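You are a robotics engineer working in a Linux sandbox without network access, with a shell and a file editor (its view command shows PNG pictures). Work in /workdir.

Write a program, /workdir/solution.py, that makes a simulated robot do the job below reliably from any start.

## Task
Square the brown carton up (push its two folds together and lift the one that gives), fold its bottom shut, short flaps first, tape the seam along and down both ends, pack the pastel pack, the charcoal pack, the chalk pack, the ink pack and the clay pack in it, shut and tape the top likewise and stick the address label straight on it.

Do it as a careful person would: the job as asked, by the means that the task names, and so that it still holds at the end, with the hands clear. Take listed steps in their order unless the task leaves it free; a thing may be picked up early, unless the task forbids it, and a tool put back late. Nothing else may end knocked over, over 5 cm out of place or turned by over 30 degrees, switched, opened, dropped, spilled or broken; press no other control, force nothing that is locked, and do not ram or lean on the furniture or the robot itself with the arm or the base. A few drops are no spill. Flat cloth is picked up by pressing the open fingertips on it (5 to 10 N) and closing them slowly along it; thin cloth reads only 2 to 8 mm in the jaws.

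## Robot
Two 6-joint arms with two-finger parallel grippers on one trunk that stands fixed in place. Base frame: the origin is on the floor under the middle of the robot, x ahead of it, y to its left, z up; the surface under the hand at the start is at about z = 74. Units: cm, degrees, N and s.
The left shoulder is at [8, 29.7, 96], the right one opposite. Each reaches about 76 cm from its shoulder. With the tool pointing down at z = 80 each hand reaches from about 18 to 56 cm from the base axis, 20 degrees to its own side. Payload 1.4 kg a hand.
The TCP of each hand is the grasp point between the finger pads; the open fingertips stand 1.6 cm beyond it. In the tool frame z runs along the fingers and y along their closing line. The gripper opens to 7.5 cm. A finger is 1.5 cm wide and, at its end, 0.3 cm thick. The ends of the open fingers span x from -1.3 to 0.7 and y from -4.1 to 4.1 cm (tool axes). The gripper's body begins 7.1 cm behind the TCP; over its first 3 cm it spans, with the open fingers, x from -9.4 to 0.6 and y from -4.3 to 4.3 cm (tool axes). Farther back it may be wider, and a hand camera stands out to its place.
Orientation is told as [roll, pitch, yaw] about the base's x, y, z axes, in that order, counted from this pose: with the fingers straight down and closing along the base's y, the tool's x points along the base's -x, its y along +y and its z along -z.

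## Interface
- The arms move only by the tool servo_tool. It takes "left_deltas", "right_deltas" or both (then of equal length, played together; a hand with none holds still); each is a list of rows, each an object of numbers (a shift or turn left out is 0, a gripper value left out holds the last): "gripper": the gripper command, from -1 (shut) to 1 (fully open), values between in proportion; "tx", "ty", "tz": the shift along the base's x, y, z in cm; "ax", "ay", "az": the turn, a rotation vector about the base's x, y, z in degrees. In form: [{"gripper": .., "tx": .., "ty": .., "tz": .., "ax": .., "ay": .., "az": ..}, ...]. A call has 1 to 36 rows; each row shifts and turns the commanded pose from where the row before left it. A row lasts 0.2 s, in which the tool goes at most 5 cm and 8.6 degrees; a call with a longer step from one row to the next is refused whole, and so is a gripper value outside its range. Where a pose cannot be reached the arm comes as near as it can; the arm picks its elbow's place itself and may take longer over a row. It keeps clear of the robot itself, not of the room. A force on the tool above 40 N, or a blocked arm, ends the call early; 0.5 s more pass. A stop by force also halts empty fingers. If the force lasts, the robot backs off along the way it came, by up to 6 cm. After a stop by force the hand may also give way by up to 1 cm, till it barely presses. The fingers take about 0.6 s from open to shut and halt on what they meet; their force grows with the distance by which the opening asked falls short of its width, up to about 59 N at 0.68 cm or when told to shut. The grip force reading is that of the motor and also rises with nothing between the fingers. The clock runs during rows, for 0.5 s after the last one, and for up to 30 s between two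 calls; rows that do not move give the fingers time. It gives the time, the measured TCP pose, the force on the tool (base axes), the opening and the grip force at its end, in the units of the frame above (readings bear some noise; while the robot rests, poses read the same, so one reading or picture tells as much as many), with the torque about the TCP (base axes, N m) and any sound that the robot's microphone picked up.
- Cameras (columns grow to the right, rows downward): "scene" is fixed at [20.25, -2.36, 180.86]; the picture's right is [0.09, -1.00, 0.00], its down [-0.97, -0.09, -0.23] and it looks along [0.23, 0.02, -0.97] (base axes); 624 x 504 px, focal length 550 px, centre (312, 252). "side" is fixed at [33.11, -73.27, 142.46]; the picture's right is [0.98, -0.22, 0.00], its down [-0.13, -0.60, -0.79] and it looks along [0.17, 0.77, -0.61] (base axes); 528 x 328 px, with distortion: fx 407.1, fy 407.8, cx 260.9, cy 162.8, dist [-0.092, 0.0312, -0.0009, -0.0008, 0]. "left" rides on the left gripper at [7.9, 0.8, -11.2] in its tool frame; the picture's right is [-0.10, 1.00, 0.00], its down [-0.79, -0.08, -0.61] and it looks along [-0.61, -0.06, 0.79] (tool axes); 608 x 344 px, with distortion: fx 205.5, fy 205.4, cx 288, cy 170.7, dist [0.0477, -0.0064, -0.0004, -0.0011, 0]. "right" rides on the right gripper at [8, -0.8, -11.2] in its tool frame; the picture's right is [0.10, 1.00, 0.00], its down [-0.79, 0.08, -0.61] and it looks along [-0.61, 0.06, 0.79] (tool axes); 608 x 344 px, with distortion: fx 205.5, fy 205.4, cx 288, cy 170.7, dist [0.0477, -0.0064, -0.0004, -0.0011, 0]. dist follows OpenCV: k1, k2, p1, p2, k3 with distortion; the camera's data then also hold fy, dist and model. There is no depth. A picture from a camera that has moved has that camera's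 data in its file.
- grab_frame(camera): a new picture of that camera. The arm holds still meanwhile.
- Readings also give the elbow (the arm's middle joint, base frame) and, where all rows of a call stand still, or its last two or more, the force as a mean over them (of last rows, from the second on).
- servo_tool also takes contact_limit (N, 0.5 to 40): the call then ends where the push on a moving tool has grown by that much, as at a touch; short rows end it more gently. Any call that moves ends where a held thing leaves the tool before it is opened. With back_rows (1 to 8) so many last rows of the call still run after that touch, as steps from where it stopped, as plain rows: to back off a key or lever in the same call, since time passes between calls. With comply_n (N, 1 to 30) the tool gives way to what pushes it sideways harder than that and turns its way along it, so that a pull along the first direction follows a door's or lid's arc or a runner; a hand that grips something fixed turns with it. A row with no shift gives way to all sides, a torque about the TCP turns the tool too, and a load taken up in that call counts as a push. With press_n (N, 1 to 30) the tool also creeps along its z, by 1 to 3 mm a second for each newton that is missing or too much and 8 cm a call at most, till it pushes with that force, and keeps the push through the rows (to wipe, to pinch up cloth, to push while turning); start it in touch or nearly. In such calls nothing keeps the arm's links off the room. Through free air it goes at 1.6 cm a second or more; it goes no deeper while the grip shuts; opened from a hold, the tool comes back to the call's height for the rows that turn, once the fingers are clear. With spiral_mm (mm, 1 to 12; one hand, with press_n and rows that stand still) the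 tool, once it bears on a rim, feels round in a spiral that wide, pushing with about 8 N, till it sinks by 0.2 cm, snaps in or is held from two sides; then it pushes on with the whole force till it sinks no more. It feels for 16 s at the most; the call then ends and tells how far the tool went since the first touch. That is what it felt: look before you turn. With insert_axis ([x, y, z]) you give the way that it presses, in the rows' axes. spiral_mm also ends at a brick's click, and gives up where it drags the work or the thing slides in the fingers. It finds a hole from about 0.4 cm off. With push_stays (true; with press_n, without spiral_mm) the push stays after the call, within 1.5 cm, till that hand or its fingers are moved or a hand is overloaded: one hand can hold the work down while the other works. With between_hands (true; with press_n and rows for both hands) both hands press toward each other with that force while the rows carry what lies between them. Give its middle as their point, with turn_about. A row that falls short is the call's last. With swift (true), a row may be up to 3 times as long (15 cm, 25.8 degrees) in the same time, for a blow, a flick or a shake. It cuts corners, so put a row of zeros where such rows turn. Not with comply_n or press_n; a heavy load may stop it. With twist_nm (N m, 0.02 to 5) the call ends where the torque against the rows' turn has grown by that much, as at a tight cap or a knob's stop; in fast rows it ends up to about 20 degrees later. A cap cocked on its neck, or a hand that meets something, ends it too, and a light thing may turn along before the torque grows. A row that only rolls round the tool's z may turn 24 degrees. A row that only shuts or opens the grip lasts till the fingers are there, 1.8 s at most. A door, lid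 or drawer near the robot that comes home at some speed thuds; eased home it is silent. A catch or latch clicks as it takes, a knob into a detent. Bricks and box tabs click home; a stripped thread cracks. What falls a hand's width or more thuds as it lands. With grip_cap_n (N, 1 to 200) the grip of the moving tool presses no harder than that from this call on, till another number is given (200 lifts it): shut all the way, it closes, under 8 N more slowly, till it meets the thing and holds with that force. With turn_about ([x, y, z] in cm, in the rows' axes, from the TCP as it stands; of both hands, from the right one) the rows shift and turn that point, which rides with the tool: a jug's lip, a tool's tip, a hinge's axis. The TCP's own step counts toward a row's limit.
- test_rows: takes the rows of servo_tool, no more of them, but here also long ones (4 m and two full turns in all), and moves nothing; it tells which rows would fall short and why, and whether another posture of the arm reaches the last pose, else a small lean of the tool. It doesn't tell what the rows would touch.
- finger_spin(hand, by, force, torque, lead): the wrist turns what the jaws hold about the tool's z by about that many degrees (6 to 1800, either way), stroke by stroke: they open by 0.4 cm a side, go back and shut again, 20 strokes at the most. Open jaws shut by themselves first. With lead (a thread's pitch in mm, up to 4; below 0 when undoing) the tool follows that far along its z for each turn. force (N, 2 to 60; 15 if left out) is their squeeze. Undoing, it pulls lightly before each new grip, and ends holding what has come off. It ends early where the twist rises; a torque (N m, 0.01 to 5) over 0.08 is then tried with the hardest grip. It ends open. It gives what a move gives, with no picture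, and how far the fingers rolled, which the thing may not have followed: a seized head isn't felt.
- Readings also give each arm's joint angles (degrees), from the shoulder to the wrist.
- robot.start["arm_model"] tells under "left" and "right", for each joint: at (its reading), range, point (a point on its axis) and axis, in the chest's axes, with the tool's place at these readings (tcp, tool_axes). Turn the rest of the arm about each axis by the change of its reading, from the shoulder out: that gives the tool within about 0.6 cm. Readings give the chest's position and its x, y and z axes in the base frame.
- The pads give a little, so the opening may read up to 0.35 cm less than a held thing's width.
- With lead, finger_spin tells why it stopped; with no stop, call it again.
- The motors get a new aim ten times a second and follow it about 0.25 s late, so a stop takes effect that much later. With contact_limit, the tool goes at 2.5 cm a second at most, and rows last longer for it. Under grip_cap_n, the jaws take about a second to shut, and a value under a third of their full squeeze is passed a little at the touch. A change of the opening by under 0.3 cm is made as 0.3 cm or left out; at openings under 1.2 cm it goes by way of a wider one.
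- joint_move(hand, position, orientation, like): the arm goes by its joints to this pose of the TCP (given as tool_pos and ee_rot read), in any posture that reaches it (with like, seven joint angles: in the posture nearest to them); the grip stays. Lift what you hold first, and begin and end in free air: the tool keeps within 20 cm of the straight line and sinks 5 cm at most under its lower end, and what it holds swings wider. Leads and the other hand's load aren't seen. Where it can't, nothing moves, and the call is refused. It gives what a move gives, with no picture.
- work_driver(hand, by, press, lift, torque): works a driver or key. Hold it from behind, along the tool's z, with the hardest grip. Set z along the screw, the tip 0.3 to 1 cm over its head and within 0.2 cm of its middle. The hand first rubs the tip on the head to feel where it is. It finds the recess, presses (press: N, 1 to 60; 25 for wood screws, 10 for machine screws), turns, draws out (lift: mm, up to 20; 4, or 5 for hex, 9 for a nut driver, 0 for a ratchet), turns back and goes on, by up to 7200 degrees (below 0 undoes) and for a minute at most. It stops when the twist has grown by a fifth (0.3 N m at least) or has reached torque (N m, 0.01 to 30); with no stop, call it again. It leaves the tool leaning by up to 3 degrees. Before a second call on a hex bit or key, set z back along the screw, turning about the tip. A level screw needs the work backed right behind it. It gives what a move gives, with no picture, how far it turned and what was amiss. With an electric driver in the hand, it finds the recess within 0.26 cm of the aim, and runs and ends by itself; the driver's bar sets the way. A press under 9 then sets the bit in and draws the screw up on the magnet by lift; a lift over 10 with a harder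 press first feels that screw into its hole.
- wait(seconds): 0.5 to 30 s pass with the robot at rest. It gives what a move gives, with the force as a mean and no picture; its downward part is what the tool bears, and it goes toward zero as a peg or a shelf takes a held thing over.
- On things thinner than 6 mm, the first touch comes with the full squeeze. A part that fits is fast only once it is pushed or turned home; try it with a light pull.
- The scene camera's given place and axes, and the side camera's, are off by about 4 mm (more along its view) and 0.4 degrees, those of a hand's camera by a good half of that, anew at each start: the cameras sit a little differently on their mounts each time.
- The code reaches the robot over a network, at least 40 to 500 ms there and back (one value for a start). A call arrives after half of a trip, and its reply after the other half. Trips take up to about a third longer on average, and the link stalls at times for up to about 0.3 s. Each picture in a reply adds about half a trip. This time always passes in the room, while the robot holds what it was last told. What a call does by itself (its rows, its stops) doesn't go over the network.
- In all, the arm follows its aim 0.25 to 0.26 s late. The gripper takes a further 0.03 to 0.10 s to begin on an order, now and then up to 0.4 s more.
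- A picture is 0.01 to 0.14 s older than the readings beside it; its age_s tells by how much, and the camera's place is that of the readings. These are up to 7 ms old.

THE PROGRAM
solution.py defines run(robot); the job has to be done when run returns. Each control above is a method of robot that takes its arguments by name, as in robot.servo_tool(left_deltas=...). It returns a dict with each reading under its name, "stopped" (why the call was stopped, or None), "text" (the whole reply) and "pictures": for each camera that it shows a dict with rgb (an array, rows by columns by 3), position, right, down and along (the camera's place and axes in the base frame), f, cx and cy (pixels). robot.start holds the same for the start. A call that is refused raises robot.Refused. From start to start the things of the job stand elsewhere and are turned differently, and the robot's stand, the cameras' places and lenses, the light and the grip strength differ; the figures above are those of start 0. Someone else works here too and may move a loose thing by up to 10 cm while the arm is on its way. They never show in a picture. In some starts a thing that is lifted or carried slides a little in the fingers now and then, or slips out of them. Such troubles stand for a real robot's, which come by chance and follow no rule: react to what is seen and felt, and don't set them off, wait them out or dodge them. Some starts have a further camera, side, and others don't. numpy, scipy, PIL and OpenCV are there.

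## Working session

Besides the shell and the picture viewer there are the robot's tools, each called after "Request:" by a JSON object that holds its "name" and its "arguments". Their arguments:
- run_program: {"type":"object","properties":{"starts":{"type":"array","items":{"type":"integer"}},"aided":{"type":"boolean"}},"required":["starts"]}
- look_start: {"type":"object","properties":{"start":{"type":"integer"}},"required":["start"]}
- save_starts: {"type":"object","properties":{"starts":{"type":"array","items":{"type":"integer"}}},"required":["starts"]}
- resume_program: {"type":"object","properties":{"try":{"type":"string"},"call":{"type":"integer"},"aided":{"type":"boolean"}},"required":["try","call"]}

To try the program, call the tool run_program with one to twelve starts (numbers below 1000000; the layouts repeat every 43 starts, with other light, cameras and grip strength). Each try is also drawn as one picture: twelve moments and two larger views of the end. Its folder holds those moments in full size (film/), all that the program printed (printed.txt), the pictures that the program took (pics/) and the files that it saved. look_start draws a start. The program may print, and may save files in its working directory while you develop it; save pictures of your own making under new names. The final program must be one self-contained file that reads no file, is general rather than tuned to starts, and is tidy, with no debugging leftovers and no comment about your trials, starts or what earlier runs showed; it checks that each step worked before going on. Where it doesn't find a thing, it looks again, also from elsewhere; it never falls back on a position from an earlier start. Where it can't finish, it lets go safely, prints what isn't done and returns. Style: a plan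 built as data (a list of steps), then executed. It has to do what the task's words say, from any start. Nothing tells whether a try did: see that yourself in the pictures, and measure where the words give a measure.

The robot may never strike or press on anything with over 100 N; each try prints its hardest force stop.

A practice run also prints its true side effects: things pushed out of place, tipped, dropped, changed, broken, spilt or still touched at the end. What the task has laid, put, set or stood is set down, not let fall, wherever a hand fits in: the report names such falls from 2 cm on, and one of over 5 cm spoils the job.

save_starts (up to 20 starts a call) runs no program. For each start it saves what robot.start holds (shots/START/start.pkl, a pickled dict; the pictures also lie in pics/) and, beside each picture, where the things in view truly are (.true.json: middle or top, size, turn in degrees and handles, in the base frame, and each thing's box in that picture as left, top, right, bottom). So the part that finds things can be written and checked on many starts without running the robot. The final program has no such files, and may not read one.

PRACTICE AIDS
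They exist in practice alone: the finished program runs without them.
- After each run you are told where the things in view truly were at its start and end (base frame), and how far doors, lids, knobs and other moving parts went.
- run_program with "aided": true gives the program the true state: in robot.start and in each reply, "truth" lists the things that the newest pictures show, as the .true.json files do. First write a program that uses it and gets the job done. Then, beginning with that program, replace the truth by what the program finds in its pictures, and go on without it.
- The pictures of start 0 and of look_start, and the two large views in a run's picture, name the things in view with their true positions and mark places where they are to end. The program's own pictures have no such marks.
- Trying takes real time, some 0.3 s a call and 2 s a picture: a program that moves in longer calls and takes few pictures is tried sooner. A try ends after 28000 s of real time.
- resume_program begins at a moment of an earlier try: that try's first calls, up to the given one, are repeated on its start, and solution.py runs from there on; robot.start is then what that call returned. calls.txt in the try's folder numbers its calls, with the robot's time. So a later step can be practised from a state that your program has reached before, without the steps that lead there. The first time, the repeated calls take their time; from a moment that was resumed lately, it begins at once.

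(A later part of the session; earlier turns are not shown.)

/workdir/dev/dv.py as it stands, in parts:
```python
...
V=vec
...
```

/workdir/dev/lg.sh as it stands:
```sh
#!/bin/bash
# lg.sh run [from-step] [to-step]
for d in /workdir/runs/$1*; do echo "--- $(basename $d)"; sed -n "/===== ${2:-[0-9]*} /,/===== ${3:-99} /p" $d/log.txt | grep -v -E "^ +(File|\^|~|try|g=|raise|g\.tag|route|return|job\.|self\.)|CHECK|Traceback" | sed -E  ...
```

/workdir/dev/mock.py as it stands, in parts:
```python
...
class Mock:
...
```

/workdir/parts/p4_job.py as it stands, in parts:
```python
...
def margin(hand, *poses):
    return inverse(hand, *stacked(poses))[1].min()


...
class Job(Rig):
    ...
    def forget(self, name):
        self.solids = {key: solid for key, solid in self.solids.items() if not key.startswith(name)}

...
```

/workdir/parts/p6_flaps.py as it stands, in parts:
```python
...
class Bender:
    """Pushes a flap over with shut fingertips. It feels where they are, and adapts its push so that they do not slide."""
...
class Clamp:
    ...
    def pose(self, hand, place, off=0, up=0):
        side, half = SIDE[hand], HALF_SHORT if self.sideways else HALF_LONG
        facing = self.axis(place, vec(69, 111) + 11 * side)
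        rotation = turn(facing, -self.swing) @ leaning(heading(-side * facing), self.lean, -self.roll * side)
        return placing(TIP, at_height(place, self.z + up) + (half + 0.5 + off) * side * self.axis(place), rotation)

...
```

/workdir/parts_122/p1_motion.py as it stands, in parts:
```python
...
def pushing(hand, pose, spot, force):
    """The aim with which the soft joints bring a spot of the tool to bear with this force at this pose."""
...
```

```bash
cd /workdir; for s in 2 3 30 37 8; do W=130 dev/lg.sh 123_start$s 9 10 | grep -v '!!' | head -24; done
```

```text
--- 123_start2
===== 9 fold the bottom's far long flap
[169 t308] seek carton [39.4 -0.2 104.3 89.1] err [-0.4 -0.4 0.3] fb-3 lb94 rb94
[171 t312] seek carton [39.4 -0.2 104.3 89.2] err [-0.4 -0.4 0.3] fb-3 lb94 rb94
[178 t325] far 23 24 5.2 0.3 8.3 0.0 -0.4 | c [39.3 0.3 87.1] yaw nan fb20 lb94 rb94
[180 t326] far 34 29 5.0 0.3 8.6 0.2 -0.5 | c [39.2 0.3 87.1] yaw nan fb25 lb94 rb94
[182 t328] far 39 31 4.7 0.4 9.5 0.3 -0.5 | c [39.2 0.3 86.9] yaw nan bt4 fb27 lb94 rb94
[184 t329] far 41 44 4.6 0.7 10.8 0.5 -0.5 | c [39. 0.5 86.8] yaw nan bt5 fb45 lb94 rb94
[186 t331] far 54 94 10.6 2.1 10.9 0.6 0.4 | c [40.2 1.5 86.6] yaw nan fb53 lb94 rb95
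TROUBLE [188] Failed fold_long:193 > finish:141
Could not fold the bottom's far long flap: the fingers slid off the far flap
TROUBLE [195] Failed let_go:115 > park:62 > travel:311 > play:216
Could not let go: the move was stopped: out of reach
===== 9 fold the bottom's far long flap
[203 t364] seek carton [39.7 1. 109.6 89.8] 
[206 t371] seek carton [39.7 1. 109.9 90. ] err [-0.6 -0.6 nan] fb42 lb94 rb94
TROUBLE [210] Failed fold_long:188 > settle:258 > shift:247 > line:244 > follow:241 > play:216
Could not fold the bottom's far long flap: the move was stopped: out of reach
===== 9 fold the bottom's far long flap
[218 t392] seek carton [39.6 1. 110.2 90.3] 
TROUBLE [221] Refused fold_long:184 > travel:313 > rejoin:225 > call:18 > call:175 > call:68 > _answer:54
it found no way there; nothing moved
--- 123_start22
===== 9 fold the bottom's far long flap
--- 123_start3
===== 9 fold the bottom's far long flap
[172 t371] seek carton [39.3 0. 108.1 91.9] err [0.6 -0.6 1.1] fb-4 lb95 rb98
[174 t375] seek carton [39.3 0.1 107.8 92.1] err [0.7 -0.5 0.8] fb-4 lb95 rb98
[181 t389] far 23 26 5.2 -0.1 8.3 0.0 -0.4 | c [38.4 0.6 87. ] yaw 112 fb21 lb95 rb98
[183 t391] far 36 32 4.9 0.0 8.4 0.2 -0.4 | c [38.3 0.6 86.9] yaw 112 fb25 lb95 rb98
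[185 t393] far 42 37 4.5 0.2 9.2 0.4 -0.4 | c [38.2 0.7 86.7] yaw 112 bt5 fb29 lb95 rb98
[187 t396] far 47 53 4.6 0.3 10.1 0.6 -0.4 | c [38.2 0.8 86.6] yaw 112 bt7 fb47 lb95 rb98
[189 t398] far 63 84 6.2 0.5 9.8 0.6 -0.2 | c [38.4 0.9 86.6] yaw 112 fb91 lb96 rb98
[191 t400] far 94 116 7.5 2.2 7.6 -0.3 0.1 | c [41.7 2.6 86.6] yaw 106 fb67 lb95 rb100
TROUBLE [193] Failed fold_long:193 > finish:141
Could not fold the bottom's far long flap: the fingers slid off the far flap
TROUBLE [197] Failed let_go:115 > park:62 > travel:311 > play:216
Could not let go: the move was stopped: out of reach
TROUBLE [203] Failed let_go:115 > park:62 > travel:311 > play:216
Could not let go: the move was stopped: out of reach
===== 9 fold the bottom's far long flap
[204 t428] seek carton [42.6 1.8 104.4 89. ] err [0.9 -0.6 -1.6] fb45 lb95 rb98
TROUBLE [205] Failed fold_long:184 > travel:311 > play:216
the move was stopped: out of reach
--- 123_start30
===== 9 fold the bottom's far long flap
[191 t345] seek carton [39.6 0. 107.4 93.2] err [0.3 0.6 2.4] lb94 rb99
[193 t350] seek carton [39.8 -0. 106.7 93.4] err [0.4 0.6 1.7] lb94 rb99
--- 123_start30
===== 9 fold the bottom's far long flap
[191 t345] seek carton [39.6 0. 107.4 93.2] err [0.3 0.6 2.4] lb94 rb99
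[193 t350] seek carton [39.8 -0. 106.7 93.4] err [0.4 0.6 1.7] lb94 rb99
[200 t362] far 23 23 5.2 -0.2 8.3 0.0 -0.6 | c [38.8 -0.8 87. ] yaw 109 fb23 lb94 rb99
[202 t363] far 33 35 5.1 -0.0 8.7 0.2 -0.6 | c [38.8 -0.7 87. ] yaw 109 fb38 lb94 rb99
[204 t364] far 45 57 4.6 0.5 8.8 0.2 -0.6 | c [38.6 -0.4 86.6] yaw 109 bt6 fb59 lb94 rb99
[206 t366] far 67 90 7.3 0.9 7.7 0.3 -0.4 | c [38.9 -0.4 86.6] yaw 109 bt3 fb91 lb95 rb99
TROUBLE [208] Failed fold_long:193 > finish:141
Could not fold the bottom's far long flap: the fingers slid off the far flap
===== 9 fold the bottom's far long flap
[214 t386] seek carton [39.3 0.1 109.6 91.1] err [0.4 0.5 0.6] fb49 lb95 rb99
[216 t394] seek carton [39.3 0.1 109.6 91.2] err [0.4 0.5 0.6] fb49 lb95 rb99
[223 t408] far 64 90 6.6 0.7 8.3 0.0 -0.4 | c [38.5 -0.5 86.6] yaw 111 fb91 lb95 rb99
TROUBLE [225] Failed fold_long:193 > finish:141
Could not fold the bottom's far long flap: the fingers slid off the far flap
===== 9 fold the bottom's far long flap
[231 t427] seek carton [38.9 0. 110.3 89.7] err [0.4 0.5 -0.7] fb52 lb95 rb99
[233 t434] seek carton [38.9 0. 110.6 89.3] err [0.4 0.5 -0.4] fb52 lb95 rb99
[240 t448] far 64 90 6.5 0.8 8.3 0.0 -0.3 | c [38.2 -0.6 86.6] yaw 111 lb95 rb99
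TROUBLE [242] Failed fold_long:193 > finish:141
Could not fold the bottom's far long flap: the fingers slid off the far flap
===== 26 put the gun back
[248 t466] seek gun [25.7 -52.1 52.1] err [0.1 0.3 0.1]
--- 123_start37
===== 9 fold the bottom's far long flap
[178 t333] seek carton [40.2 0.4 105.7 92.7] err [0.1 1. 2.7] rb92
[180 t337] seek carton [40.2 0.4 105.1 93. ] err [0.1 0.9 2.1] rb92
[187 t349] far 23 21 5.2 -0.1 8.3 0.0 -0.6 | c [39.8 -0.4 87.2] yaw 109 fb20 rb92
[189 t351] far 31 26 5.4 -0.1 8.9 0.2 -0.7 | c [39.7 -0.4 87.3] yaw 109 fb24 rb92
[191 t352] far 36 45 5.0 0.2 9.9 0.2 -0.7 | c [39.6 -0.2 87.2] yaw 109 bt3 fb50 rb92
[193 t354] far 55 94 9.4 1.8 9.1 0.2 0.2 | c [40.7 0.5 86.6] yaw 109 fb47 rb92
TROUBLE [195] Failed fold_long:193 > finish:141
Could not fold the bottom's far long flap: the fingers slid off the far flap
===== 9 fold the bottom's far long flap
[201 t373] seek carton [40.8 1.4 109. 89.2] err [0.1 0.9 -0. ] rb92
[203 t381] seek carton [40.7 1.5 107.9 88.4] err [0. 1. -1.1] fb41 rb92
[210 t393] far 57 89 6.9 0.9 8.3 0.0 -0.2 | c [40.8 0.6 86.6] yaw 109 rb92
TROUBLE [212] Failed fold_long:193 > finish:141
Could not fold the bottom's far long flap: the fingers slid off the far flap
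===== 9 fold the bottom's far long flap
[218 t415] seek carton [40.7 1.5 109.2 89.5] err [-0. 1. 0.2] rb92
[220 t423] seek carton [40.7 1.5 108.6 88.9] err [0. 1. -0.4] fb49 rb92
[227 t438] far 58 91 6.8 1.0 8.3 0.0 -0.3 | c [40.7 0.6 86.6] yaw 109 rb92
TROUBLE [229] Failed fold_long:193 > finish:141
Could not fold the bottom's far long flap: the fingers slid off the far flap
===== 26 put the gun back
[235 t457] seek gun None 
--- 123_start8
===== 9 fold the bottom's far long flap
[171 t309] seek carton [40.6 0.1 108.6 91.2] err [0.7 -0.3 1.6] lb97 rb99
[173 t313] seek carton [40.6 0.1 108.7 91. ] err [0.7 -0.3 1.7] lb97 rb99
[180 t325] far 23 25 5.2 -0.2 8.3 0.0 -0.5 | c [39.6 0.2 87. ] yaw 111 fb23 lb97 rb99
[182 t327] far 35 31 4.8 -0.2 8.4 0.2 -0.5 | c [39.5 0.2 86.8] yaw 111 bt3 fb28 lb97 rb99
[184 t328] far 41 45 4.7 0.0 9.2 0.4 -0.5 | c [39.4 0.3 86.8] yaw 111 bt4 fb45 lb97 rb99
[186 t329] far 55 70 4.9 0.5 9.1 0.5 -0.5 | c [39.5 0.5 86.6] yaw 111 fb79 lb97 rb99
[188 t331] far 80 105 9.0 2.3 7.7 0.2 0.4 | c [41.4 1.5 87.2] yaw 108 fb63 lb97 rb103
TROUBLE [190] Failed fold_long:193 > finish:141
Could not fold the bottom's far long flap: the fingers slid off the far flap
===== 9 fold the bottom's far long flap
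[196 t352] seek carton [41.1 0.9 107.9 90. ] err [0.6 -0.3 -0.1] fb42 rb100
[198 t359] seek carton [41.1 0.9 107.8 89.8] err [0.6 -0.3 -0.2] fb42 lb97 rb100
[205 t371] far 73 90 5.8 0.5 8.3 0.0 -0.1 | c [40.4 1.1 86.6] yaw 108 fb91 lb97 rb99
[208 t378] bent [89.8 6.1 0.5] | c [40.4 1.1 86.6] yaw 108 fb91 lb97 rb99
===== 10 fold the bottom's near long flap
===== 9 fold the bottom's far long flap
[289 t491] seek carton [40.5 0.9 151.4 85.7] err [0.6 -0.3 -2.6] bb53 fb53 rb99
[291 t499] seek carton [40.5 0.9 151.2 85.9] err [0.6 -0.3 -2.8] bb53 fb53 lb97 rb99
[298 t511] far 76 89 4.9 1.0 8.3 0.0 -0.2 | c [39.9 1.2 86.6] yaw 154 bb53 lb97 rb99
[301 t518] bent [88.7 5. 0.9] | c [39.9 1.2 86.6] yaw 154 bb53 lb97 rb99
===== 10 fold the bottom's near long flap
```

```bash
cd /workdir/dev; export OMP_NUM_THREADS=1; cat > t6.py <<'E'
import dv
from mock import *
m=Mock(1); g=dv.Job(m); g.forget('things'); g.front=20
def comp(h,pose,spot,A):
    C=np.array([(lambda p:p[0]+p[1]@spot)(pushing(h,pose,spot,a*0.5))-(pose[0]+pose[1]@spot) for a in A])*2
    return C@np.array(A).T
for crease,yaw in((BOTTOM_UP,108),(BOTTOM_UP,96),(BOTTOM_UP,153),(UPRIGHT,92),(UPRIGHT,153)):
  g.crease=crease; g.places['carton']=V(40,0,yaw,90)
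  for n in('far','near'):
    b=dv.Bender(g,n); A=[-b.out,Z,b.edge]
    print(crease,yaw,n,'margin',round(margin(b.hand,*b.way()[1])),'C',comp(b.hand,b.aim(45),FACE,A).round(2).tolist())
    s=''
    for a,F in((23,8.3),(35,8.6),(45,9),(54,10.9),(63,9.8),(80,7.7),(90,7)):
        p=b.aim(a,F); s+=' %d:%s'%(a,((p[0]+p[1]@FACE-b.hinge)@np.array(A).T).round(1))
    print('   ',s)
E
python3 t6.py; cd ..; grep -h -A3 -B1 "route" runs/123_start2/log.txt runs/123_start3/log.txt | grep route | tail -12 | cut -c1-150; for s in 22 13 4 16; do W=130 dev/lg.sh 123_start$s/ 9 11 | grep -E "far|near" | grep -v == | cut -c1-100 ; echo; done
```

```text
91.3 108 far margin 25 C [[0.69, -0.21, -0.01], [-0.21, 0.68, -0.34], [-0.02, -0.34, 0.41]]
     23:[8.4 2.1 1.2] 35:[9.3 0.6 2. ] 45:[ 9.8 -0.9  2.6] 54:[11.  -2.8  3.7] 63:[ 9.8 -3.4  3.7] 80:[ 7.6 -3.8  3.1] 90:[ 6.6 -4.   2.8]
91.3 108 near margin 26 C [[0.63, 0.11, 0.06], [0.11, 0.42, -0.19], [0.06, -0.19, 0.4]]
     23:[6.9 5.1 1.1] 35:[7.3 3.6 1.4] 45:[7.4 2.2 1.7] 54:[7.6 0.5 2.2] 63:[ 6.6 -0.4  2. ] 80:[ 4.9 -1.8  1.6] 90:[ 4.1 -2.6  1.4]
91.3 96 far margin 16 C [[0.7, -0.21, -0.06], [-0.21, 0.61, -0.27], [-0.06, -0.27, 0.41]]
     23:[8.4 2.5 0.6] 35:[9.4 0.9 1.2] 45:[ 9.9 -0.5  1.7] 54:[11.1 -2.3  2.6] 63:[ 9.9 -2.9  2.6] 80:[ 7.7 -3.4  2.3] 90:[ 6.6 -3.6  2.2]
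91.3 96 near margin 36 C [[0.67, 0.16, 0.04], [0.15, 0.47, -0.22], [0.04, -0.22, 0.36]]
     23:[7.  5.2 1.1] 35:[7.3 3.7 1.5] 45:[7.3 2.2 1.8] 54:[7.4 0.4 2.4] 63:[ 6.3 -0.7  2.3] 80:[ 4.6 -2.   1.9] 90:[ 3.8 -2.9  1.7]
91.3 153 far margin 49 C [[0.61, 0.07, -0.05], [0.07, 0.71, -0.45], [-0.05, -0.45, 0.44]]
     23:[6.7 3.5 1.4] 35:[7.1 1.7 2.2] 45:[7.1 0.1 3. ] 54:[ 7.2 -2.1  4.3] 63:[ 6.2 -2.9  4.3] 80:[ 4.7 -3.7  3.8] 90:[ 4.  -4.2  3.6]
91.3 153 near margin 0 C [[0.57, 0.23, 0.01], [0.23, 0.51, -0.0], [0.01, 0.0, 0.7]]
     23:[13.7  0.8  7.4] 35:[13.7 -0.5  7. ] 45:[13.6 -1.7  6.8] 54:[13.4 -3.2  6.5] 63:[13.  -4.2  6.8] 80:[12.4 -5.7  7.1] 90:[12.1 -6.5  7.3]
83.9 92 far margin 20 C [[0.73, -0.25, -0.05], [-0.26, 0.58, -0.28], [-0.05, -0.28, 0.43]]
     23:[8.8 2.3 0.7] 35:[9.9 0.8 1.3] 45:[10.4 -0.5  1.8] 54:[11.8 -2.2  2.7] 63:[10.5 -2.7  2.7] 80:[ 8.  -3.1  2.3] 90:[ 6.9 -3.3  2.2]
83.9 92 near margin 43 C [[0.73, 0.22, 0.0], [0.22, 0.47, -0.27], [-0.0, -0.27, 0.37]]
     23:[7.2 5.7 1. ] 35:[7.4 4.1 1.5] 45:[7.2 2.6 1.9] 54:[7.2 0.8 2.6] 63:[ 6.  -0.4  2.5] 80:[ 4.2 -1.9  2.2] 90:[ 3.4 -2.8  2. ]
83.9 153 far margin 43 C [[0.61, 0.09, -0.07], [0.08, 0.68, -0.51], [-0.07, -0.51, 0.5]]
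     23:[6.7 3.7 1.5] 35:[7.1 2.  2.4] 45:[7.  0.4 3.2] 54:[ 7.1 -1.7  4.6] 63:[ 6.1 -2.5  4.7] 80:[ 4.6 -3.4  4.2] 90:[ 3.9 -3.9  4. ]
83.9 153 near margin 0 C [[0.61, 0.21, 0.03], [0.21, 0.46, -0.01], [0.03, -0.01, 0.69]]
     23:[13.   1.7  6.8] 35:[12.9  0.4  6.3] 45:[12.7 -0.8  6. ] 54:[12.3 -2.3  5.6] 63:[11.8 -3.3  5.8] 80:[11.  -4.9  6.1] 90:[10.5 -5.8  6.2]
   route left [152] clearance [1.5 2.9 4.3 4.7 4.7 4.7 4.6 4.6 2.7 1.  0.1]
   route right [169] clearance [1.8 3.1 4.7 4.8 4.7 4.6 4.5 4.4 2.5 1.  0.2]
   route left [191] clearance [4.6 4.8 4.7 4.3 4.  3.6 3.6 2.7 3.2 0.7 0.3]
   route left [200] clearance [ 4.   4.4  4.4  4.3  4.2  3.4  2.4  2.1  2.8  0.  -1. ]
   route right [203] clearance [ 4.5  4.3  4.2  4.   4.   4.1  4.3  3.8  1.4  1.1 -0.6]
   route left [154] clearance [1.5 4.3 4.5 4.1 4.1 4.2 4.4 4.5 2.8 1.1 0.1]
   route left [196] clearance [4.8 4.7 4.2 3.3 3.1 3.2 3.3 2.9 3.4 1.3 1.1]
   route left [201] clearance [ 2.7  4.5  4.2  4.   3.9  3.9  3.8  3.6  2.2  0.3 -0.5]
   route right [204] clearance [ 3.4  3.7  3.4  3.4  4.1  4.4  4.3  4.3  2.2  1.7 -0.6]



sed: can't read /workdir/runs/123_start22/calls.txt/log.txt: Not a directory
sed: can't read /workdir/runs/123_start22/ck_00.pkl/log.txt: Not a directory
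sed: can't read /workdir/runs/123_start22/ck_01.pkl/log.txt: Not a directory
sed: can't read /workdir/runs/123_start22/ck_02.pkl/log.txt: Not a directory
sed: can't read /workdir/runs/123_start22/ck_03.pkl/log.txt: Not a directory
sed: can't read /workdir/runs/123_start22/ck_04.pkl/log.txt: Not a directory
sed: can't read /workdir/runs/123_start22/ck_05.pkl/log.txt: Not a directory
sed: can't read /workdir/runs/123_start22/ck_06.pkl/log.txt: Not a directory
sed: can't read /workdir/runs/123_start22/ck_07.pkl/log.txt: Not a directory
sed: can't read /workdir/runs/123_start22/ck_08.pkl/log.txt: Not a directory
sed: can't read /workdir/runs/123_start22/ck_09.pkl/log.txt: Not a directory
sed: can't read /workdir/runs/123_start22/ck_10.pkl/log.txt: Not a directory
sed: can't read /workdir/runs/123_start22/ck_11.pkl/log.txt: Not a directory
sed: can't read /workdir/runs/123_start22/ck_12.pkl/log.txt: Not a directory
sed: can't read /workdir/runs/123_start22/ck_13.pkl/log.txt: Not a directory
sed: can't read /workdir/runs/123_start22/ck_14.pkl/log.txt: Not a directory
sed: can't read /workdir/runs/123_start22/ck_15.pkl/log.txt: Not a directory
sed: can't read /workdir/runs/123_start22/ck_16.pkl/log.txt: Not a directory
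sed: can't read /workdir/runs/123_start22/ck_17.pkl/log.txt: Not a directory
sed: can't read /workdir/runs/123_start22/ck_18.pkl/log.txt: Not a directory
sed: can't read /workdir/runs/123_start22/ck_19.pkl/log.txt: Not a directory
sed: can't read /workdir/runs/123_start22/ck_20.pkl/log.txt: Not a directory
sed: can't read /workdir/runs/123_start22/ck_21.pkl/log.txt: Not a directory
sed: can't read /workdir/runs/123_start22/ck_22.pkl/log.txt: Not a directory
sed: can't read /workdir/runs/123_start22/ck_23.pkl/log.txt: Not a directory
sed: can't read /workdir/runs/123_start22/ck_24.pkl/log.txt: Not a directory
sed: can't read /workdir/runs/123_start22/ck_25.pkl/log.txt: Not a directory
sed: can't read /workdir/runs/123_start22/ck_26.pkl/log.txt: Not a directory
sed: can't read /workdir/runs/123_start22/film/log.txt: No such file or directory
sed: can't read /workdir/runs/123_start22/film.png/log.txt: Not a directory
sed: can't read /workdir/runs/123_start22/log.txt/log.txt: Not a directory
sed: can't read /workdir/runs/123_start22/p001_s00_scene.pkl/log.txt: Not a directory
sed: can't read /workdir/runs/123_start22/p001_s00_scene.png/log.txt: Not a directory
sed: can't read /workdir/runs/123_start22/p002_s01_left.pkl/log.txt: Not a directory
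sed: can't read /workdir/runs/123_start22/p002_s01_left.png/log.txt: Not a directory
sed: can't read /workdir/runs/123_start22/p003_s01_left.pkl/log.txt: Not a directory
sed: can't read /workdir/runs/123_start22/p003_s01_left.png/log.txt: Not a directory
sed: can't read /workdir/runs/123_start22/p004_s01_left.pkl/log.txt: Not a directory
sed: can't read /workdir/runs/123_start22/p004_s01_left.png/log.txt: Not a directory
sed: can't read /workdir/runs/123_start22/p005_s01_left.pkl/log.txt: Not a directory
sed: can't read /workdir/runs/123_start22/p005_s01_left.png/log.txt: Not a directory
sed: can't read /workdir/runs/123_start22/p006_s01_left.pkl/log.txt: Not a directory
sed: can't read /workdir/runs/123_start22/p006_s01_left.png/log.txt: Not a directory
sed: can't read /workdir/runs/123_start22/p007_s01_left.pkl/log.txt: Not a directory
sed: can't read /workdir/runs/123_start22/p007_s01_left.png/log.txt: Not a directory
sed: can't read /workdir/runs/123_start22/p008_s01_left.pkl/log.txt: Not a directory
sed: can't read /workdir/runs/123_start22/p008_s01_left.png/log.txt: Not a directory
sed: can't read /workdir/runs/123_start22/p009_s01_left.pkl/log.txt: Not a directory
sed: can't read /workdir/runs/123_start22/p009_s01_left.png/log.txt: Not a directory
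sed: can't read /workdir/runs/123_start22/p010_s01_scene.pkl/log.txt: Not a directory
sed: can't read /workdir/runs/123_start22/p010_s01_scene.png/log.txt: Not a directory
sed: can't read /workdir/runs/123_start22/p011_s02_right.pkl/log.txt: Not a directory
sed: can't read /workdir/runs/123_start22/p011_s02_right.png/log.txt: Not a directory
sed: can't read /workdir/runs/123_start22/p012_s02_right.pkl/log.txt: Not a directory
sed: can't read /workdir/runs/123_start22/p012_s02_right.png/log.txt: Not a directory
sed: can't read /workdir/runs/123_start22/p013_s02_right.pkl/log.txt: Not a directory
sed: can't read /workdir/runs/123_start22/p013_s02_right.png/log.txt: Not a directory
sed: can't read /workdir/runs/123_start22/p014_s02_right.pkl/log.txt: Not a directory
sed: can't read /workdir/runs/123_start22/p014_s02_right.png/log.txt: Not a directory
sed: can't read /workdir/runs/123_start22/p015_s02_right.pkl/log.txt: Not a directory
sed: can't read /workdir/runs/123_start22/p015_s02_right.png/log.txt: Not a directory
sed: can't read /workdir/runs/123_start22/p016_s02_right.pkl/log.txt: Not a directory
sed: can't read /workdir/runs/123_start22/p016_s02_right.png/log.txt: Not a directory
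sed: can't read /workdir/runs/123_start22/p017_s02_right.pkl/log.txt: Not a directory
sed: can't read /workdir/runs/123_start22/p017_s02_right.png/log.txt: Not a directory
sed: can't read /workdir/runs/123_start22/p018_s02_right.pkl/log.txt: Not a directory
sed: can't read /workdir/runs/123_start22/p018_s02_right.png/log.txt: Not a directory
sed: can't read /workdir/runs/123_start22/p019_s02_scene.pkl/log.txt: Not a directory
sed: can't read /workdir/runs/123_start22/p019_s02_scene.png/log.txt: Not a directory
sed: can't read /workdir/runs/123_start22/p020_s03_left.pkl/log.txt: Not a directory
sed: can't read /workdir/runs/123_start22/p020_s03_left.png/log.txt: Not a directory
sed: can't read /workdir/runs/123_start22/p021_s03_left.pkl/log.txt: Not a directory
sed: can't read /workdir/runs/123_start22/p021_s03_left.png/log.txt: Not a directory
sed: can't read /workdir/runs/123_start22/p022_s04_scene.pkl/log.txt: Not a directory
sed: can't read /workdir/runs/123_start22/p022_s04_scene.png/log.txt: Not a directory
sed: can't read /workdir/runs/123_start22/p023_s04_right.pkl/log.txt: Not a directory
sed: can't read /workdir/runs/123_start22/p023_s04_right.png/log.txt: Not a directory
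sed: can't read /workdir/runs/123_start22/p024_s05_scene.pkl/log.txt: Not a directory
sed: can't read /workdir/runs/123_start22/p024_s05_scene.png/log.txt: Not a directory
sed: can't read /workdir/runs/123_start22/p025_s05_scene.pkl/log.txt: Not a directory
sed: can't read /workdir/runs/123_start22/p025_s05_scene.png/log.txt: Not a directory
sed: can't read /workdir/runs/123_start22/p026_s05_scene.pkl/log.txt: Not a directory
sed: can't read /workdir/runs/123_start22/p026_s05_scene.png/log.txt: Not a directory
sed: can't read /workdir/runs/123_start22/p027_s05_scene.pkl/log.txt: Not a directory
sed: can't read /workdir/runs/123_start22/p027_s05_scene.png/log.txt: Not a directory
sed: can't read /workdir/runs/123_start22/p028_s05_side.pkl/log.txt: Not a directory
sed: can't read /workdir/runs/123_start22/p028_s05_side.png/log.txt: Not a directory
sed: can't read /workdir/runs/123_start22/p029_s05_left.pkl/log.txt: Not a directory
sed: can't read /workdir/runs/123_start22/p029_s05_left.png/log.txt: Not a directory
sed: can't read /workdir/runs/123_start22/p030_s05_scene.pkl/log.txt: Not a directory
sed: can't read /workdir/runs/123_start22/p030_s05_scene.png/log.txt: Not a directory
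sed: can't read /workdir/runs/123_start22/p031_s05_scene.pkl/log.txt: Not a directory
sed: can't read /workdir/runs/123_start22/p031_s05_scene.png/log.txt: Not a directory
sed: can't read /workdir/runs/123_start22/p032_s05_scene.pkl/log.txt: Not a directory
sed: can't read /workdir/runs/123_start22/p032_s05_scene.png/log.txt: Not a directory
sed: can't read /workdir/runs/123_start22/p033_s05_scene.pkl/log.txt: Not a directory
sed: can't read /workdir/runs/123_start22/p033_s05_scene.png/log.txt: Not a directory
sed: can't read /workdir/runs/123_start22/p034_s05_scene.pkl/log.txt: Not a directory
sed: can't read /workdir/runs/123_start22/p034_s05_scene.png/log.txt: Not a directory
sed: can't read /workdir/runs/123_start22/p035_s05_scene.pkl/log.txt: Not a directory
sed: can't read /workdir/runs/123_start22/p035_s05_scene.png/log.txt: Not a directory
sed: can't read /workdir/runs/123_start22/p036_s05_scene.pkl/log.txt: Not a directory
sed: can't read /workdir/runs/123_start22/p036_s05_scene.png/log.txt: Not a directory
sed: can't read /workdir/runs/123_start22/p037_s05_scene.pkl/log.txt: Not a directory
sed: can't read /workdir/runs/123_start22/p037_s05_scene.png/log.txt: Not a directory
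sed: can't read /workdir/runs/123_start22/p038_s05_scene.pkl/log.txt: Not a directory
sed: can't read /workdir/runs/123_start22/p038_s05_scene.png/log.txt: Not a directory
sed: can't read /workdir/runs/123_start22/p039_s05_scene.pkl/log.txt: Not a directory
sed: can't read /workdir/runs/123_start22/p039_s05_scene.png/log.txt: Not a directory
sed: can't read /workdir/runs/123_start22/p040_s05_scene.pkl/log.txt: Not a directory
sed: can't read /workdir/runs/123_start22/p040_s05_scene.png/log.txt: Not a directory
sed: can't read /workdir/runs/123_start22/p041_s05_scene.pkl/log.txt: Not a directory
sed: can't read /workdir/runs/123_start22/p041_s05_scene.png/log.txt: Not a directory
sed: can't read /workdir/runs/123_start22/p042_s05_scene.pkl/log.txt: Not a directory
sed: can't read /workdir/runs/123_start22/p042_s05_scene.png/log.txt: Not a directory
sed: can't read /workdir/runs/123_start22/p043_s05_side.pkl/log.txt: Not a directory
sed: can't read /workdir/runs/123_start22/p043_s05_side.png/log.txt: Not a directory
sed: can't read /workdir/runs/123_start22/p044_s05_left.pkl/log.txt: Not a directory
sed: can't read /workdir/runs/123_start22/p044_s05_left.png/log.txt: Not a directory
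sed: can't read /workdir/runs/123_start22/p045_s05_scene.pkl/log.txt: Not a directory
sed: can't read /workdir/runs/123_start22/p045_s05_scene.png/log.txt: Not a directory
sed: can't read /workdir/runs/123_start22/p046_s05_scene.pkl/log.txt: Not a directory
sed: can't read /workdir/runs/123_start22/p046_s05_scene.png/log.txt: Not a directory
sed: can't read /workdir/runs/123_start22/p047_s05_scene.pkl/log.txt: Not a directory
sed: can't read /workdir/runs/123_start22/p047_s05_scene.png/log.txt: Not a directory
sed: can't read /workdir/runs/123_start22/p048_s05_scene.pkl/log.txt: Not a directory
sed: can't read /workdir/runs/123_start22/p048_s05_scene.png/log.txt: Not a directory
sed: can't read /workdir/runs/123_start22/p049_s05_scene.pkl/log.txt: Not a directory
sed: can't read /workdir/runs/123_start22/p049_s05_scene.png/log.txt: Not a directory
sed: can't read /workdir/runs/123_start22/p050_s05_scene.pkl/log.txt: Not a directory
sed: can't read /workdir/runs/123_start22/p050_s05_scene.png/log.txt: Not a directory
sed: can't read /workdir/runs/123_start22/p051_s05_side.pkl/log.txt: Not a directory
sed: can't read /workdir/runs/123_start22/p051_s05_side.png/log.txt: Not a directory
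sed: can't read /workdir/runs/123_start22/p052_s05_left.pkl/log.txt: Not a directory
sed: can't read /workdir/runs/123_start22/p052_s05_left.png/log.txt: Not a directory
sed: can't read /workdir/runs/123_start22/p053_s05_scene.pkl/log.txt: Not a directory
sed: can't read /workdir/runs/123_start22/p053_s05_scene.png/log.txt: Not a directory
sed: can't read /workdir/runs/123_start22/p054_s05_scene.pkl/log.txt: Not a directory
sed: can't read /workdir/runs/123_start22/p054_s05_scene.png/log.txt: Not a directory
sed: can't read /workdir/runs/123_start22/p055_s05_scene.pkl/log.txt: Not a directory
sed: can't read /workdir/runs/123_start22/p055_s05_scene.png/log.txt: Not a directory
sed: can't read /workdir/runs/123_start22/p056_s05_scene.pkl/log.txt: Not a directory
sed: can't read /workdir/runs/123_start22/p056_s05_scene.png/log.txt: Not a directory
sed: can't read /workdir/runs/123_start22/p057_s05_scene.pkl/log.txt: Not a directory
sed: can't read /workdir/runs/123_start22/p057_s05_scene.png/log.txt: Not a directory
sed: can't read /workdir/runs/123_start22/p058_s05_scene.pkl/log.txt: Not a directory
sed: can't read /workdir/runs/123_start22/p058_s05_scene.png/log.txt: Not a directory
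sed: can't read /workdir/runs/123_start22/p059_s05_scene.pkl/log.txt: Not a directory
sed: can't read /workdir/runs/123_start22/p059_s05_scene.png/log.txt: Not a directory
sed: can't read /workdir/runs/123_start22/p060_s05_scene.pkl/log.txt: Not a directory
sed: can't read /workdir/runs/123_start22/p060_s05_scene.png/log.txt: Not a directory
sed: can't read /workdir/runs/123_start22/p061_s05_scene.pkl/log.txt: Not a directory
sed: can't read /workdir/runs/123_start22/p061_s05_scene.png/log.txt: Not a directory
sed: can't read /workdir/runs/123_start22/p062_s05_scene.pkl/log.txt: Not a directory
sed: can't read /workdir/runs/123_start22/p062_s05_scene.png/log.txt: Not a directory
sed: can't read /workdir/runs/123_start22/p063_s05_scene.pkl/log.txt: Not a directory
sed: can't read /workdir/runs/123_start22/p063_s05_scene.png/log.txt: Not a directory
sed: can't read /workdir/runs/123_start22/p064_s05_scene.pkl/log.txt: Not a directory
sed: can't read /workdir/runs/123_start22/p064_s05_scene.png/log.txt: Not a directory
sed: can't read /workdir/runs/123_start22/p065_s06_scene.pkl/log.txt: Not a directory
sed: can't read /workdir/runs/123_start22/p065_s06_scene.png/log.txt: Not a directory
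< truncated lines 162-1619 >
...rkdir/runs/123_start16/p026_s05_scene.pkl/log.txt: Not a directory
sed: can't read /workdir/runs/123_start16/p026_s05_scene.png/log.txt: Not a directory
sed: can't read /workdir/runs/123_start16/p027_s05_scene.pkl/log.txt: Not a directory
sed: can't read /workdir/runs/123_start16/p027_s05_scene.png/log.txt: Not a directory
sed: can't read /workdir/runs/123_start16/p028_s05_scene.pkl/log.txt: Not a directory
sed: can't read /workdir/runs/123_start16/p028_s05_scene.png/log.txt: Not a directory
sed: can't read /workdir/runs/123_start16/p029_s05_scene.pkl/log.txt: Not a directory
sed: can't read /workdir/runs/123_start16/p029_s05_scene.png/log.txt: Not a directory
sed: can't read /workdir/runs/123_start16/p030_s05_scene.pkl/log.txt: Not a directory
sed: can't read /workdir/runs/123_start16/p030_s05_scene.png/log.txt: Not a directory
sed: can't read /workdir/runs/123_start16/p031_s05_scene.pkl/log.txt: Not a directory
sed: can't read /workdir/runs/123_start16/p031_s05_scene.png/log.txt: Not a directory
sed: can't read /workdir/runs/123_start16/p032_s05_scene.pkl/log.txt: Not a directory
sed: can't read /workdir/runs/123_start16/p032_s05_scene.png/log.txt: Not a directory
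sed: can't read /workdir/runs/123_start16/p033_s05_scene.pkl/log.txt: Not a directory
sed: can't read /workdir/runs/123_start16/p033_s05_scene.png/log.txt: Not a directory
sed: can't read /workdir/runs/123_start16/p034_s05_scene.pkl/log.txt: Not a directory
sed: can't read /workdir/runs/123_start16/p034_s05_scene.png/log.txt: Not a directory
sed: can't read /workdir/runs/123_start16/p035_s05_scene.pkl/log.txt: Not a directory
sed: can't read /workdir/runs/123_start16/p035_s05_scene.png/log.txt: Not a directory
sed: can't read /workdir/runs/123_start16/p036_s05_scene.pkl/log.txt: Not a directory
sed: can't read /workdir/runs/123_start16/p036_s05_scene.png/log.txt: Not a directory
sed: can't read /workdir/runs/123_start16/p037_s05_scene.pkl/log.txt: Not a directory
sed: can't read /workdir/runs/123_start16/p037_s05_scene.png/log.txt: Not a directory
sed: can't read /workdir/runs/123_start16/p038_s05_scene.pkl/log.txt: Not a directory
sed: can't read /workdir/runs/123_start16/p038_s05_scene.png/log.txt: Not a directory
sed: can't read /workdir/runs/123_start16/p039_s05_scene.pkl/log.txt: Not a directory
sed: can't read /workdir/runs/123_start16/p039_s05_scene.png/log.txt: Not a directory
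sed: can't read /workdir/runs/123_start16/p040_s05_scene.pkl/log.txt: Not a directory
sed: can't read /workdir/runs/123_start16/p040_s05_scene.png/log.txt: Not a directory
sed: can't read /workdir/runs/123_start16/p041_s05_scene.pkl/log.txt: Not a directory
sed: can't read /workdir/runs/123_start16/p041_s05_scene.png/log.txt: Not a directory
sed: can't read /workdir/runs/123_start16/p042_s05_scene.pkl/log.txt: Not a directory
sed: can't read /workdir/runs/123_start16/p042_s05_scene.png/log.txt: Not a directory
sed: can't read /workdir/runs/123_start16/p043_s06_scene.pkl/log.txt: Not a directory
sed: can't read /workdir/runs/123_start16/p043_s06_scene.png/log.txt: Not a directory
sed: can't read /workdir/runs/123_start16/p044_s06_scene.pkl/log.txt: Not a directory
sed: can't read /workdir/runs/123_start16/p044_s06_scene.png/log.txt: Not a directory
sed: can't read /workdir/runs/123_start16/p045_s06_scene.pkl/log.txt: Not a directory
sed: can't read /workdir/runs/123_start16/p045_s06_scene.png/log.txt: Not a directory
sed: can't read /workdir/runs/123_start16/p046_s07_scene.pkl/log.txt: Not a directory
sed: can't read /workdir/runs/123_start16/p046_s07_scene.png/log.txt: Not a directory
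sed: can't read /workdir/runs/123_start16/p047_s07_scene.pkl/log.txt: Not a directory
sed: can't read /workdir/runs/123_start16/p047_s07_scene.png/log.txt: Not a directory
sed: can't read /workdir/runs/123_start16/p048_s09_scene.pkl/log.txt: Not a directory
sed: can't read /workdir/runs/123_start16/p048_s09_scene.png/log.txt: Not a directory
sed: can't read /workdir/runs/123_start16/p049_s09_scene.pkl/log.txt: Not a directory
sed: can't read /workdir/runs/123_start16/p049_s09_scene.png/log.txt: Not a directory
sed: can't read /workdir/runs/123_start16/p050_s10_scene.pkl/log.txt: Not a directory
sed: can't read /workdir/runs/123_start16/p050_s10_scene.png/log.txt: Not a directory
sed: can't read /workdir/runs/123_start16/p051_s10_scene.pkl/log.txt: Not a directory
sed: can't read /workdir/runs/123_start16/p051_s10_scene.png/log.txt: Not a directory
sed: can't read /workdir/runs/123_start16/p052_s11_scene.pkl/log.txt: Not a directory
sed: can't read /workdir/runs/123_start16/p052_s11_scene.png/log.txt: Not a directory
sed: can't read /workdir/runs/123_start16/p053_s11_scene.pkl/log.txt: Not a directory
sed: can't read /workdir/runs/123_start16/p053_s11_scene.png/log.txt: Not a directory
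sed: can't read /workdir/runs/123_start16/p054_s11_scene.pkl/log.txt: Not a directory
sed: can't read /workdir/runs/123_start16/p054_s11_scene.png/log.txt: Not a directory
sed: can't read /workdir/runs/123_start16/p055_s11_scene.pkl/log.txt: Not a directory
sed: can't read /workdir/runs/123_start16/p055_s11_scene.png/log.txt: Not a directory
sed: can't read /workdir/runs/123_start16/p056_s11_scene.pkl/log.txt: Not a directory
sed: can't read /workdir/runs/123_start16/p056_s11_scene.png/log.txt: Not a directory
sed: can't read /workdir/runs/123_start16/p057_s11_scene.pkl/log.txt: Not a directory
sed: can't read /workdir/runs/123_start16/p057_s11_scene.png/log.txt: Not a directory
sed: can't read /workdir/runs/123_start16/p058_s11_side.pkl/log.txt: Not a directory
sed: can't read /workdir/runs/123_start16/p058_s11_side.png/log.txt: Not a directory
sed: can't read /workdir/runs/123_start16/p059_s11_right.pkl/log.txt: Not a directory
sed: can't read /workdir/runs/123_start16/p059_s11_right.png/log.txt: Not a directory
sed: can't read /workdir/runs/123_start16/p060_s11_scene.pkl/log.txt: Not a directory
sed: can't read /workdir/runs/123_start16/p060_s11_scene.png/log.txt: Not a directory
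sed: can't read /workdir/runs/123_start16/p061_s11_scene.pkl/log.txt: Not a directory
sed: can't read /workdir/runs/123_start16/p061_s11_scene.png/log.txt: Not a directory
sed: can't read /workdir/runs/123_start16/p062_s11_scene.pkl/log.txt: Not a directory
sed: can't read /workdir/runs/123_start16/p062_s11_scene.png/log.txt: Not a directory
sed: can't read /workdir/runs/123_start16/p063_s11_scene.pkl/log.txt: Not a directory
sed: can't read /workdir/runs/123_start16/p063_s11_scene.png/log.txt: Not a directory
sed: can't read /workdir/runs/123_start16/p064_s11_scene.pkl/log.txt: Not a directory
sed: can't read /workdir/runs/123_start16/p064_s11_scene.png/log.txt: Not a directory
sed: can't read /workdir/runs/123_start16/p065_s11_scene.pkl/log.txt: Not a directory
sed: can't read /workdir/runs/123_start16/p065_s11_scene.png/log.txt: Not a directory
sed: can't read /workdir/runs/123_start16/p066_s11_scene.pkl/log.txt: Not a directory
sed: can't read /workdir/runs/123_start16/p066_s11_scene.png/log.txt: Not a directory
sed: can't read /workdir/runs/123_start16/p067_s11_scene.pkl/log.txt: Not a directory
sed: can't read /workdir/runs/123_start16/p067_s11_scene.png/log.txt: Not a directory
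sed: can't read /workdir/runs/123_start16/p068_s11_scene.pkl/log.txt: Not a directory
sed: can't read /workdir/runs/123_start16/p068_s11_scene.png/log.txt: Not a directory
sed: can't read /workdir/runs/123_start16/p069_s11_scene.pkl/log.txt: Not a directory
sed: can't read /workdir/runs/123_start16/p069_s11_scene.png/log.txt: Not a directory
sed: can't read /workdir/runs/123_start16/p070_s11_scene.pkl/log.txt: Not a directory
sed: can't read /workdir/runs/123_start16/p070_s11_scene.png/log.txt: Not a directory
sed: can't read /workdir/runs/123_start16/p071_s11_scene.pkl/log.txt: Not a directory
sed: can't read /workdir/runs/123_start16/p071_s11_scene.png/log.txt: Not a directory
sed: can't read /workdir/runs/123_start16/p072_s11_scene.pkl/log.txt: Not a directory
sed: can't read /workdir/runs/123_start16/p072_s11_scene.png/log.txt: Not a directory
sed: can't read /workdir/runs/123_start16/p073_s11_scene.pkl/log.txt: Not a directory
sed: can't read /workdir/runs/123_start16/p073_s11_scene.png/log.txt: Not a directory
sed: can't read /workdir/runs/123_start16/p074_s11_scene.pkl/log.txt: Not a directory
sed: can't read /workdir/runs/123_start16/p074_s11_scene.png/log.txt: Not a directory
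sed: can't read /workdir/runs/123_start16/p075_s11_scene.pkl/log.txt: Not a directory
sed: can't read /workdir/runs/123_start16/p075_s11_scene.png/log.txt: Not a directory
sed: can't read /workdir/runs/123_start16/p076_s11_scene.pkl/log.txt: Not a directory
sed: can't read /workdir/runs/123_start16/p076_s11_scene.png/log.txt: Not a directory
sed: can't read /workdir/runs/123_start16/p077_s11_scene.pkl/log.txt: Not a directory
sed: can't read /workdir/runs/123_start16/p077_s11_scene.png/log.txt: Not a directory
sed: can't read /workdir/runs/123_start16/p078_s11_scene.pkl/log.txt: Not a directory
sed: can't read /workdir/runs/123_start16/p078_s11_scene.png/log.txt: Not a directory
sed: can't read /workdir/runs/123_start16/p079_s11_scene.pkl/log.txt: Not a directory
sed: can't read /workdir/runs/123_start16/p079_s11_scene.png/log.txt: Not a directory
sed: can't read /workdir/runs/123_start16/p080_s11_scene.pkl/log.txt: Not a directory
sed: can't read /workdir/runs/123_start16/p080_s11_scene.png/log.txt: Not a directory
sed: can't read /workdir/runs/123_start16/p081_s11_scene.pkl/log.txt: Not a directory
sed: can't read /workdir/runs/123_start16/p081_s11_scene.png/log.txt: Not a directory
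sed: can't read /workdir/runs/123_start16/p082_s11_scene.pkl/log.txt: Not a directory
sed: can't read /workdir/runs/123_start16/p082_s11_scene.png/log.txt: Not a directory
sed: can't read /workdir/runs/123_start16/p083_s11_scene.pkl/log.txt: Not a directory
sed: can't read /workdir/runs/123_start16/p083_s11_scene.png/log.txt: Not a directory
sed: can't read /workdir/runs/123_start16/p084_s11_scene.pkl/log.txt: Not a directory
sed: can't read /workdir/runs/123_start16/p084_s11_scene.png/log.txt: Not a directory
sed: can't read /workdir/runs/123_start16/p085_s11_scene.pkl/log.txt: Not a directory
sed: can't read /workdir/runs/123_start16/p085_s11_scene.png/log.txt: Not a directory
sed: can't read /workdir/runs/123_start16/p086_s11_scene.pkl/log.txt: Not a directory
sed: can't read /workdir/runs/123_start16/p086_s11_scene.png/log.txt: Not a directory
sed: can't read /workdir/runs/123_start16/p087_s11_scene.pkl/log.txt: Not a directory
sed: can't read /workdir/runs/123_start16/p087_s11_scene.png/log.txt: Not a directory
sed: can't read /workdir/runs/123_start16/p088_s11_scene.pkl/log.txt: Not a directory
sed: can't read /workdir/runs/123_start16/p088_s11_scene.png/log.txt: Not a directory
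sed: can't read /workdir/runs/123_start16/p089_s11_scene.pkl/log.txt: Not a directory
sed: can't read /workdir/runs/123_start16/p089_s11_scene.png/log.txt: Not a directory
sed: can't read /workdir/runs/123_start16/p090_s11_scene.pkl/log.txt: Not a directory
sed: can't read /workdir/runs/123_start16/p090_s11_scene.png/log.txt: Not a directory
sed: can't read /workdir/runs/123_start16/p091_s11_scene.pkl/log.txt: Not a directory
sed: can't read /workdir/runs/123_start16/p091_s11_scene.png/log.txt: Not a directory
sed: can't read /workdir/runs/123_start16/p092_s11_scene.pkl/log.txt: Not a directory
sed: can't read /workdir/runs/123_start16/p092_s11_scene.png/log.txt: Not a directory
sed: can't read /workdir/runs/123_start16/p093_s11_scene.pkl/log.txt: Not a directory
sed: can't read /workdir/runs/123_start16/p093_s11_scene.png/log.txt: Not a directory
sed: can't read /workdir/runs/123_start16/p094_s11_scene.pkl/log.txt: Not a directory
sed: can't read /workdir/runs/123_start16/p094_s11_scene.png/log.txt: Not a directory
sed: can't read /workdir/runs/123_start16/p095_s11_scene.pkl/log.txt: Not a directory
sed: can't read /workdir/runs/123_start16/p095_s11_scene.png/log.txt: Not a directory
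sed: can't read /workdir/runs/123_start16/p096_s11_scene.pkl/log.txt: Not a directory
sed: can't read /workdir/runs/123_start16/p096_s11_scene.png/log.txt: Not a directory
sed: can't read /workdir/runs/123_start16/p097_s11_scene.pkl/log.txt: Not a directory
sed: can't read /workdir/runs/123_start16/p097_s11_scene.png/log.txt: Not a directory
sed: can't read /workdir/runs/123_start16/p098_s11_scene.pkl/log.txt: Not a directory
sed: can't read /workdir/runs/123_start16/p098_s11_scene.png/log.txt: Not a directory
sed: can't read /workdir/runs/123_start16/p099_s11_scene.pkl/log.txt: Not a directory
sed: can't read /workdir/runs/123_start16/p099_s11_scene.png/log.txt: Not a directory
sed: can't read /workdir/runs/123_start16/p100_s12_scene.pkl/log.txt: Not a directory
sed: can't read /workdir/runs/123_start16/p100_s12_scene.png/log.txt: Not a directory
sed: can't read /workdir/runs/123_start16/p101_s12_scene.pkl/log.txt: Not a directory
sed: can't read /workdir/runs/123_start16/p101_s12_scene.png/log.txt: Not a directory
sed: can't read /workdir/runs/123_start16/p102_s12_scene.pkl/log.txt: Not a directory
sed: can't read /workdir/runs/123_start16/p102_s12_scene.png/log.txt: Not a directory
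sed: can't read /workdir/runs/123_start16/pics/log.txt: No such file or directory
sed: can't read /workdir/runs/123_start16/printed.txt/log.txt: Not a directory
sed: can't read /workdir/runs/123_start16/solution.py/log.txt: Not a directory
```

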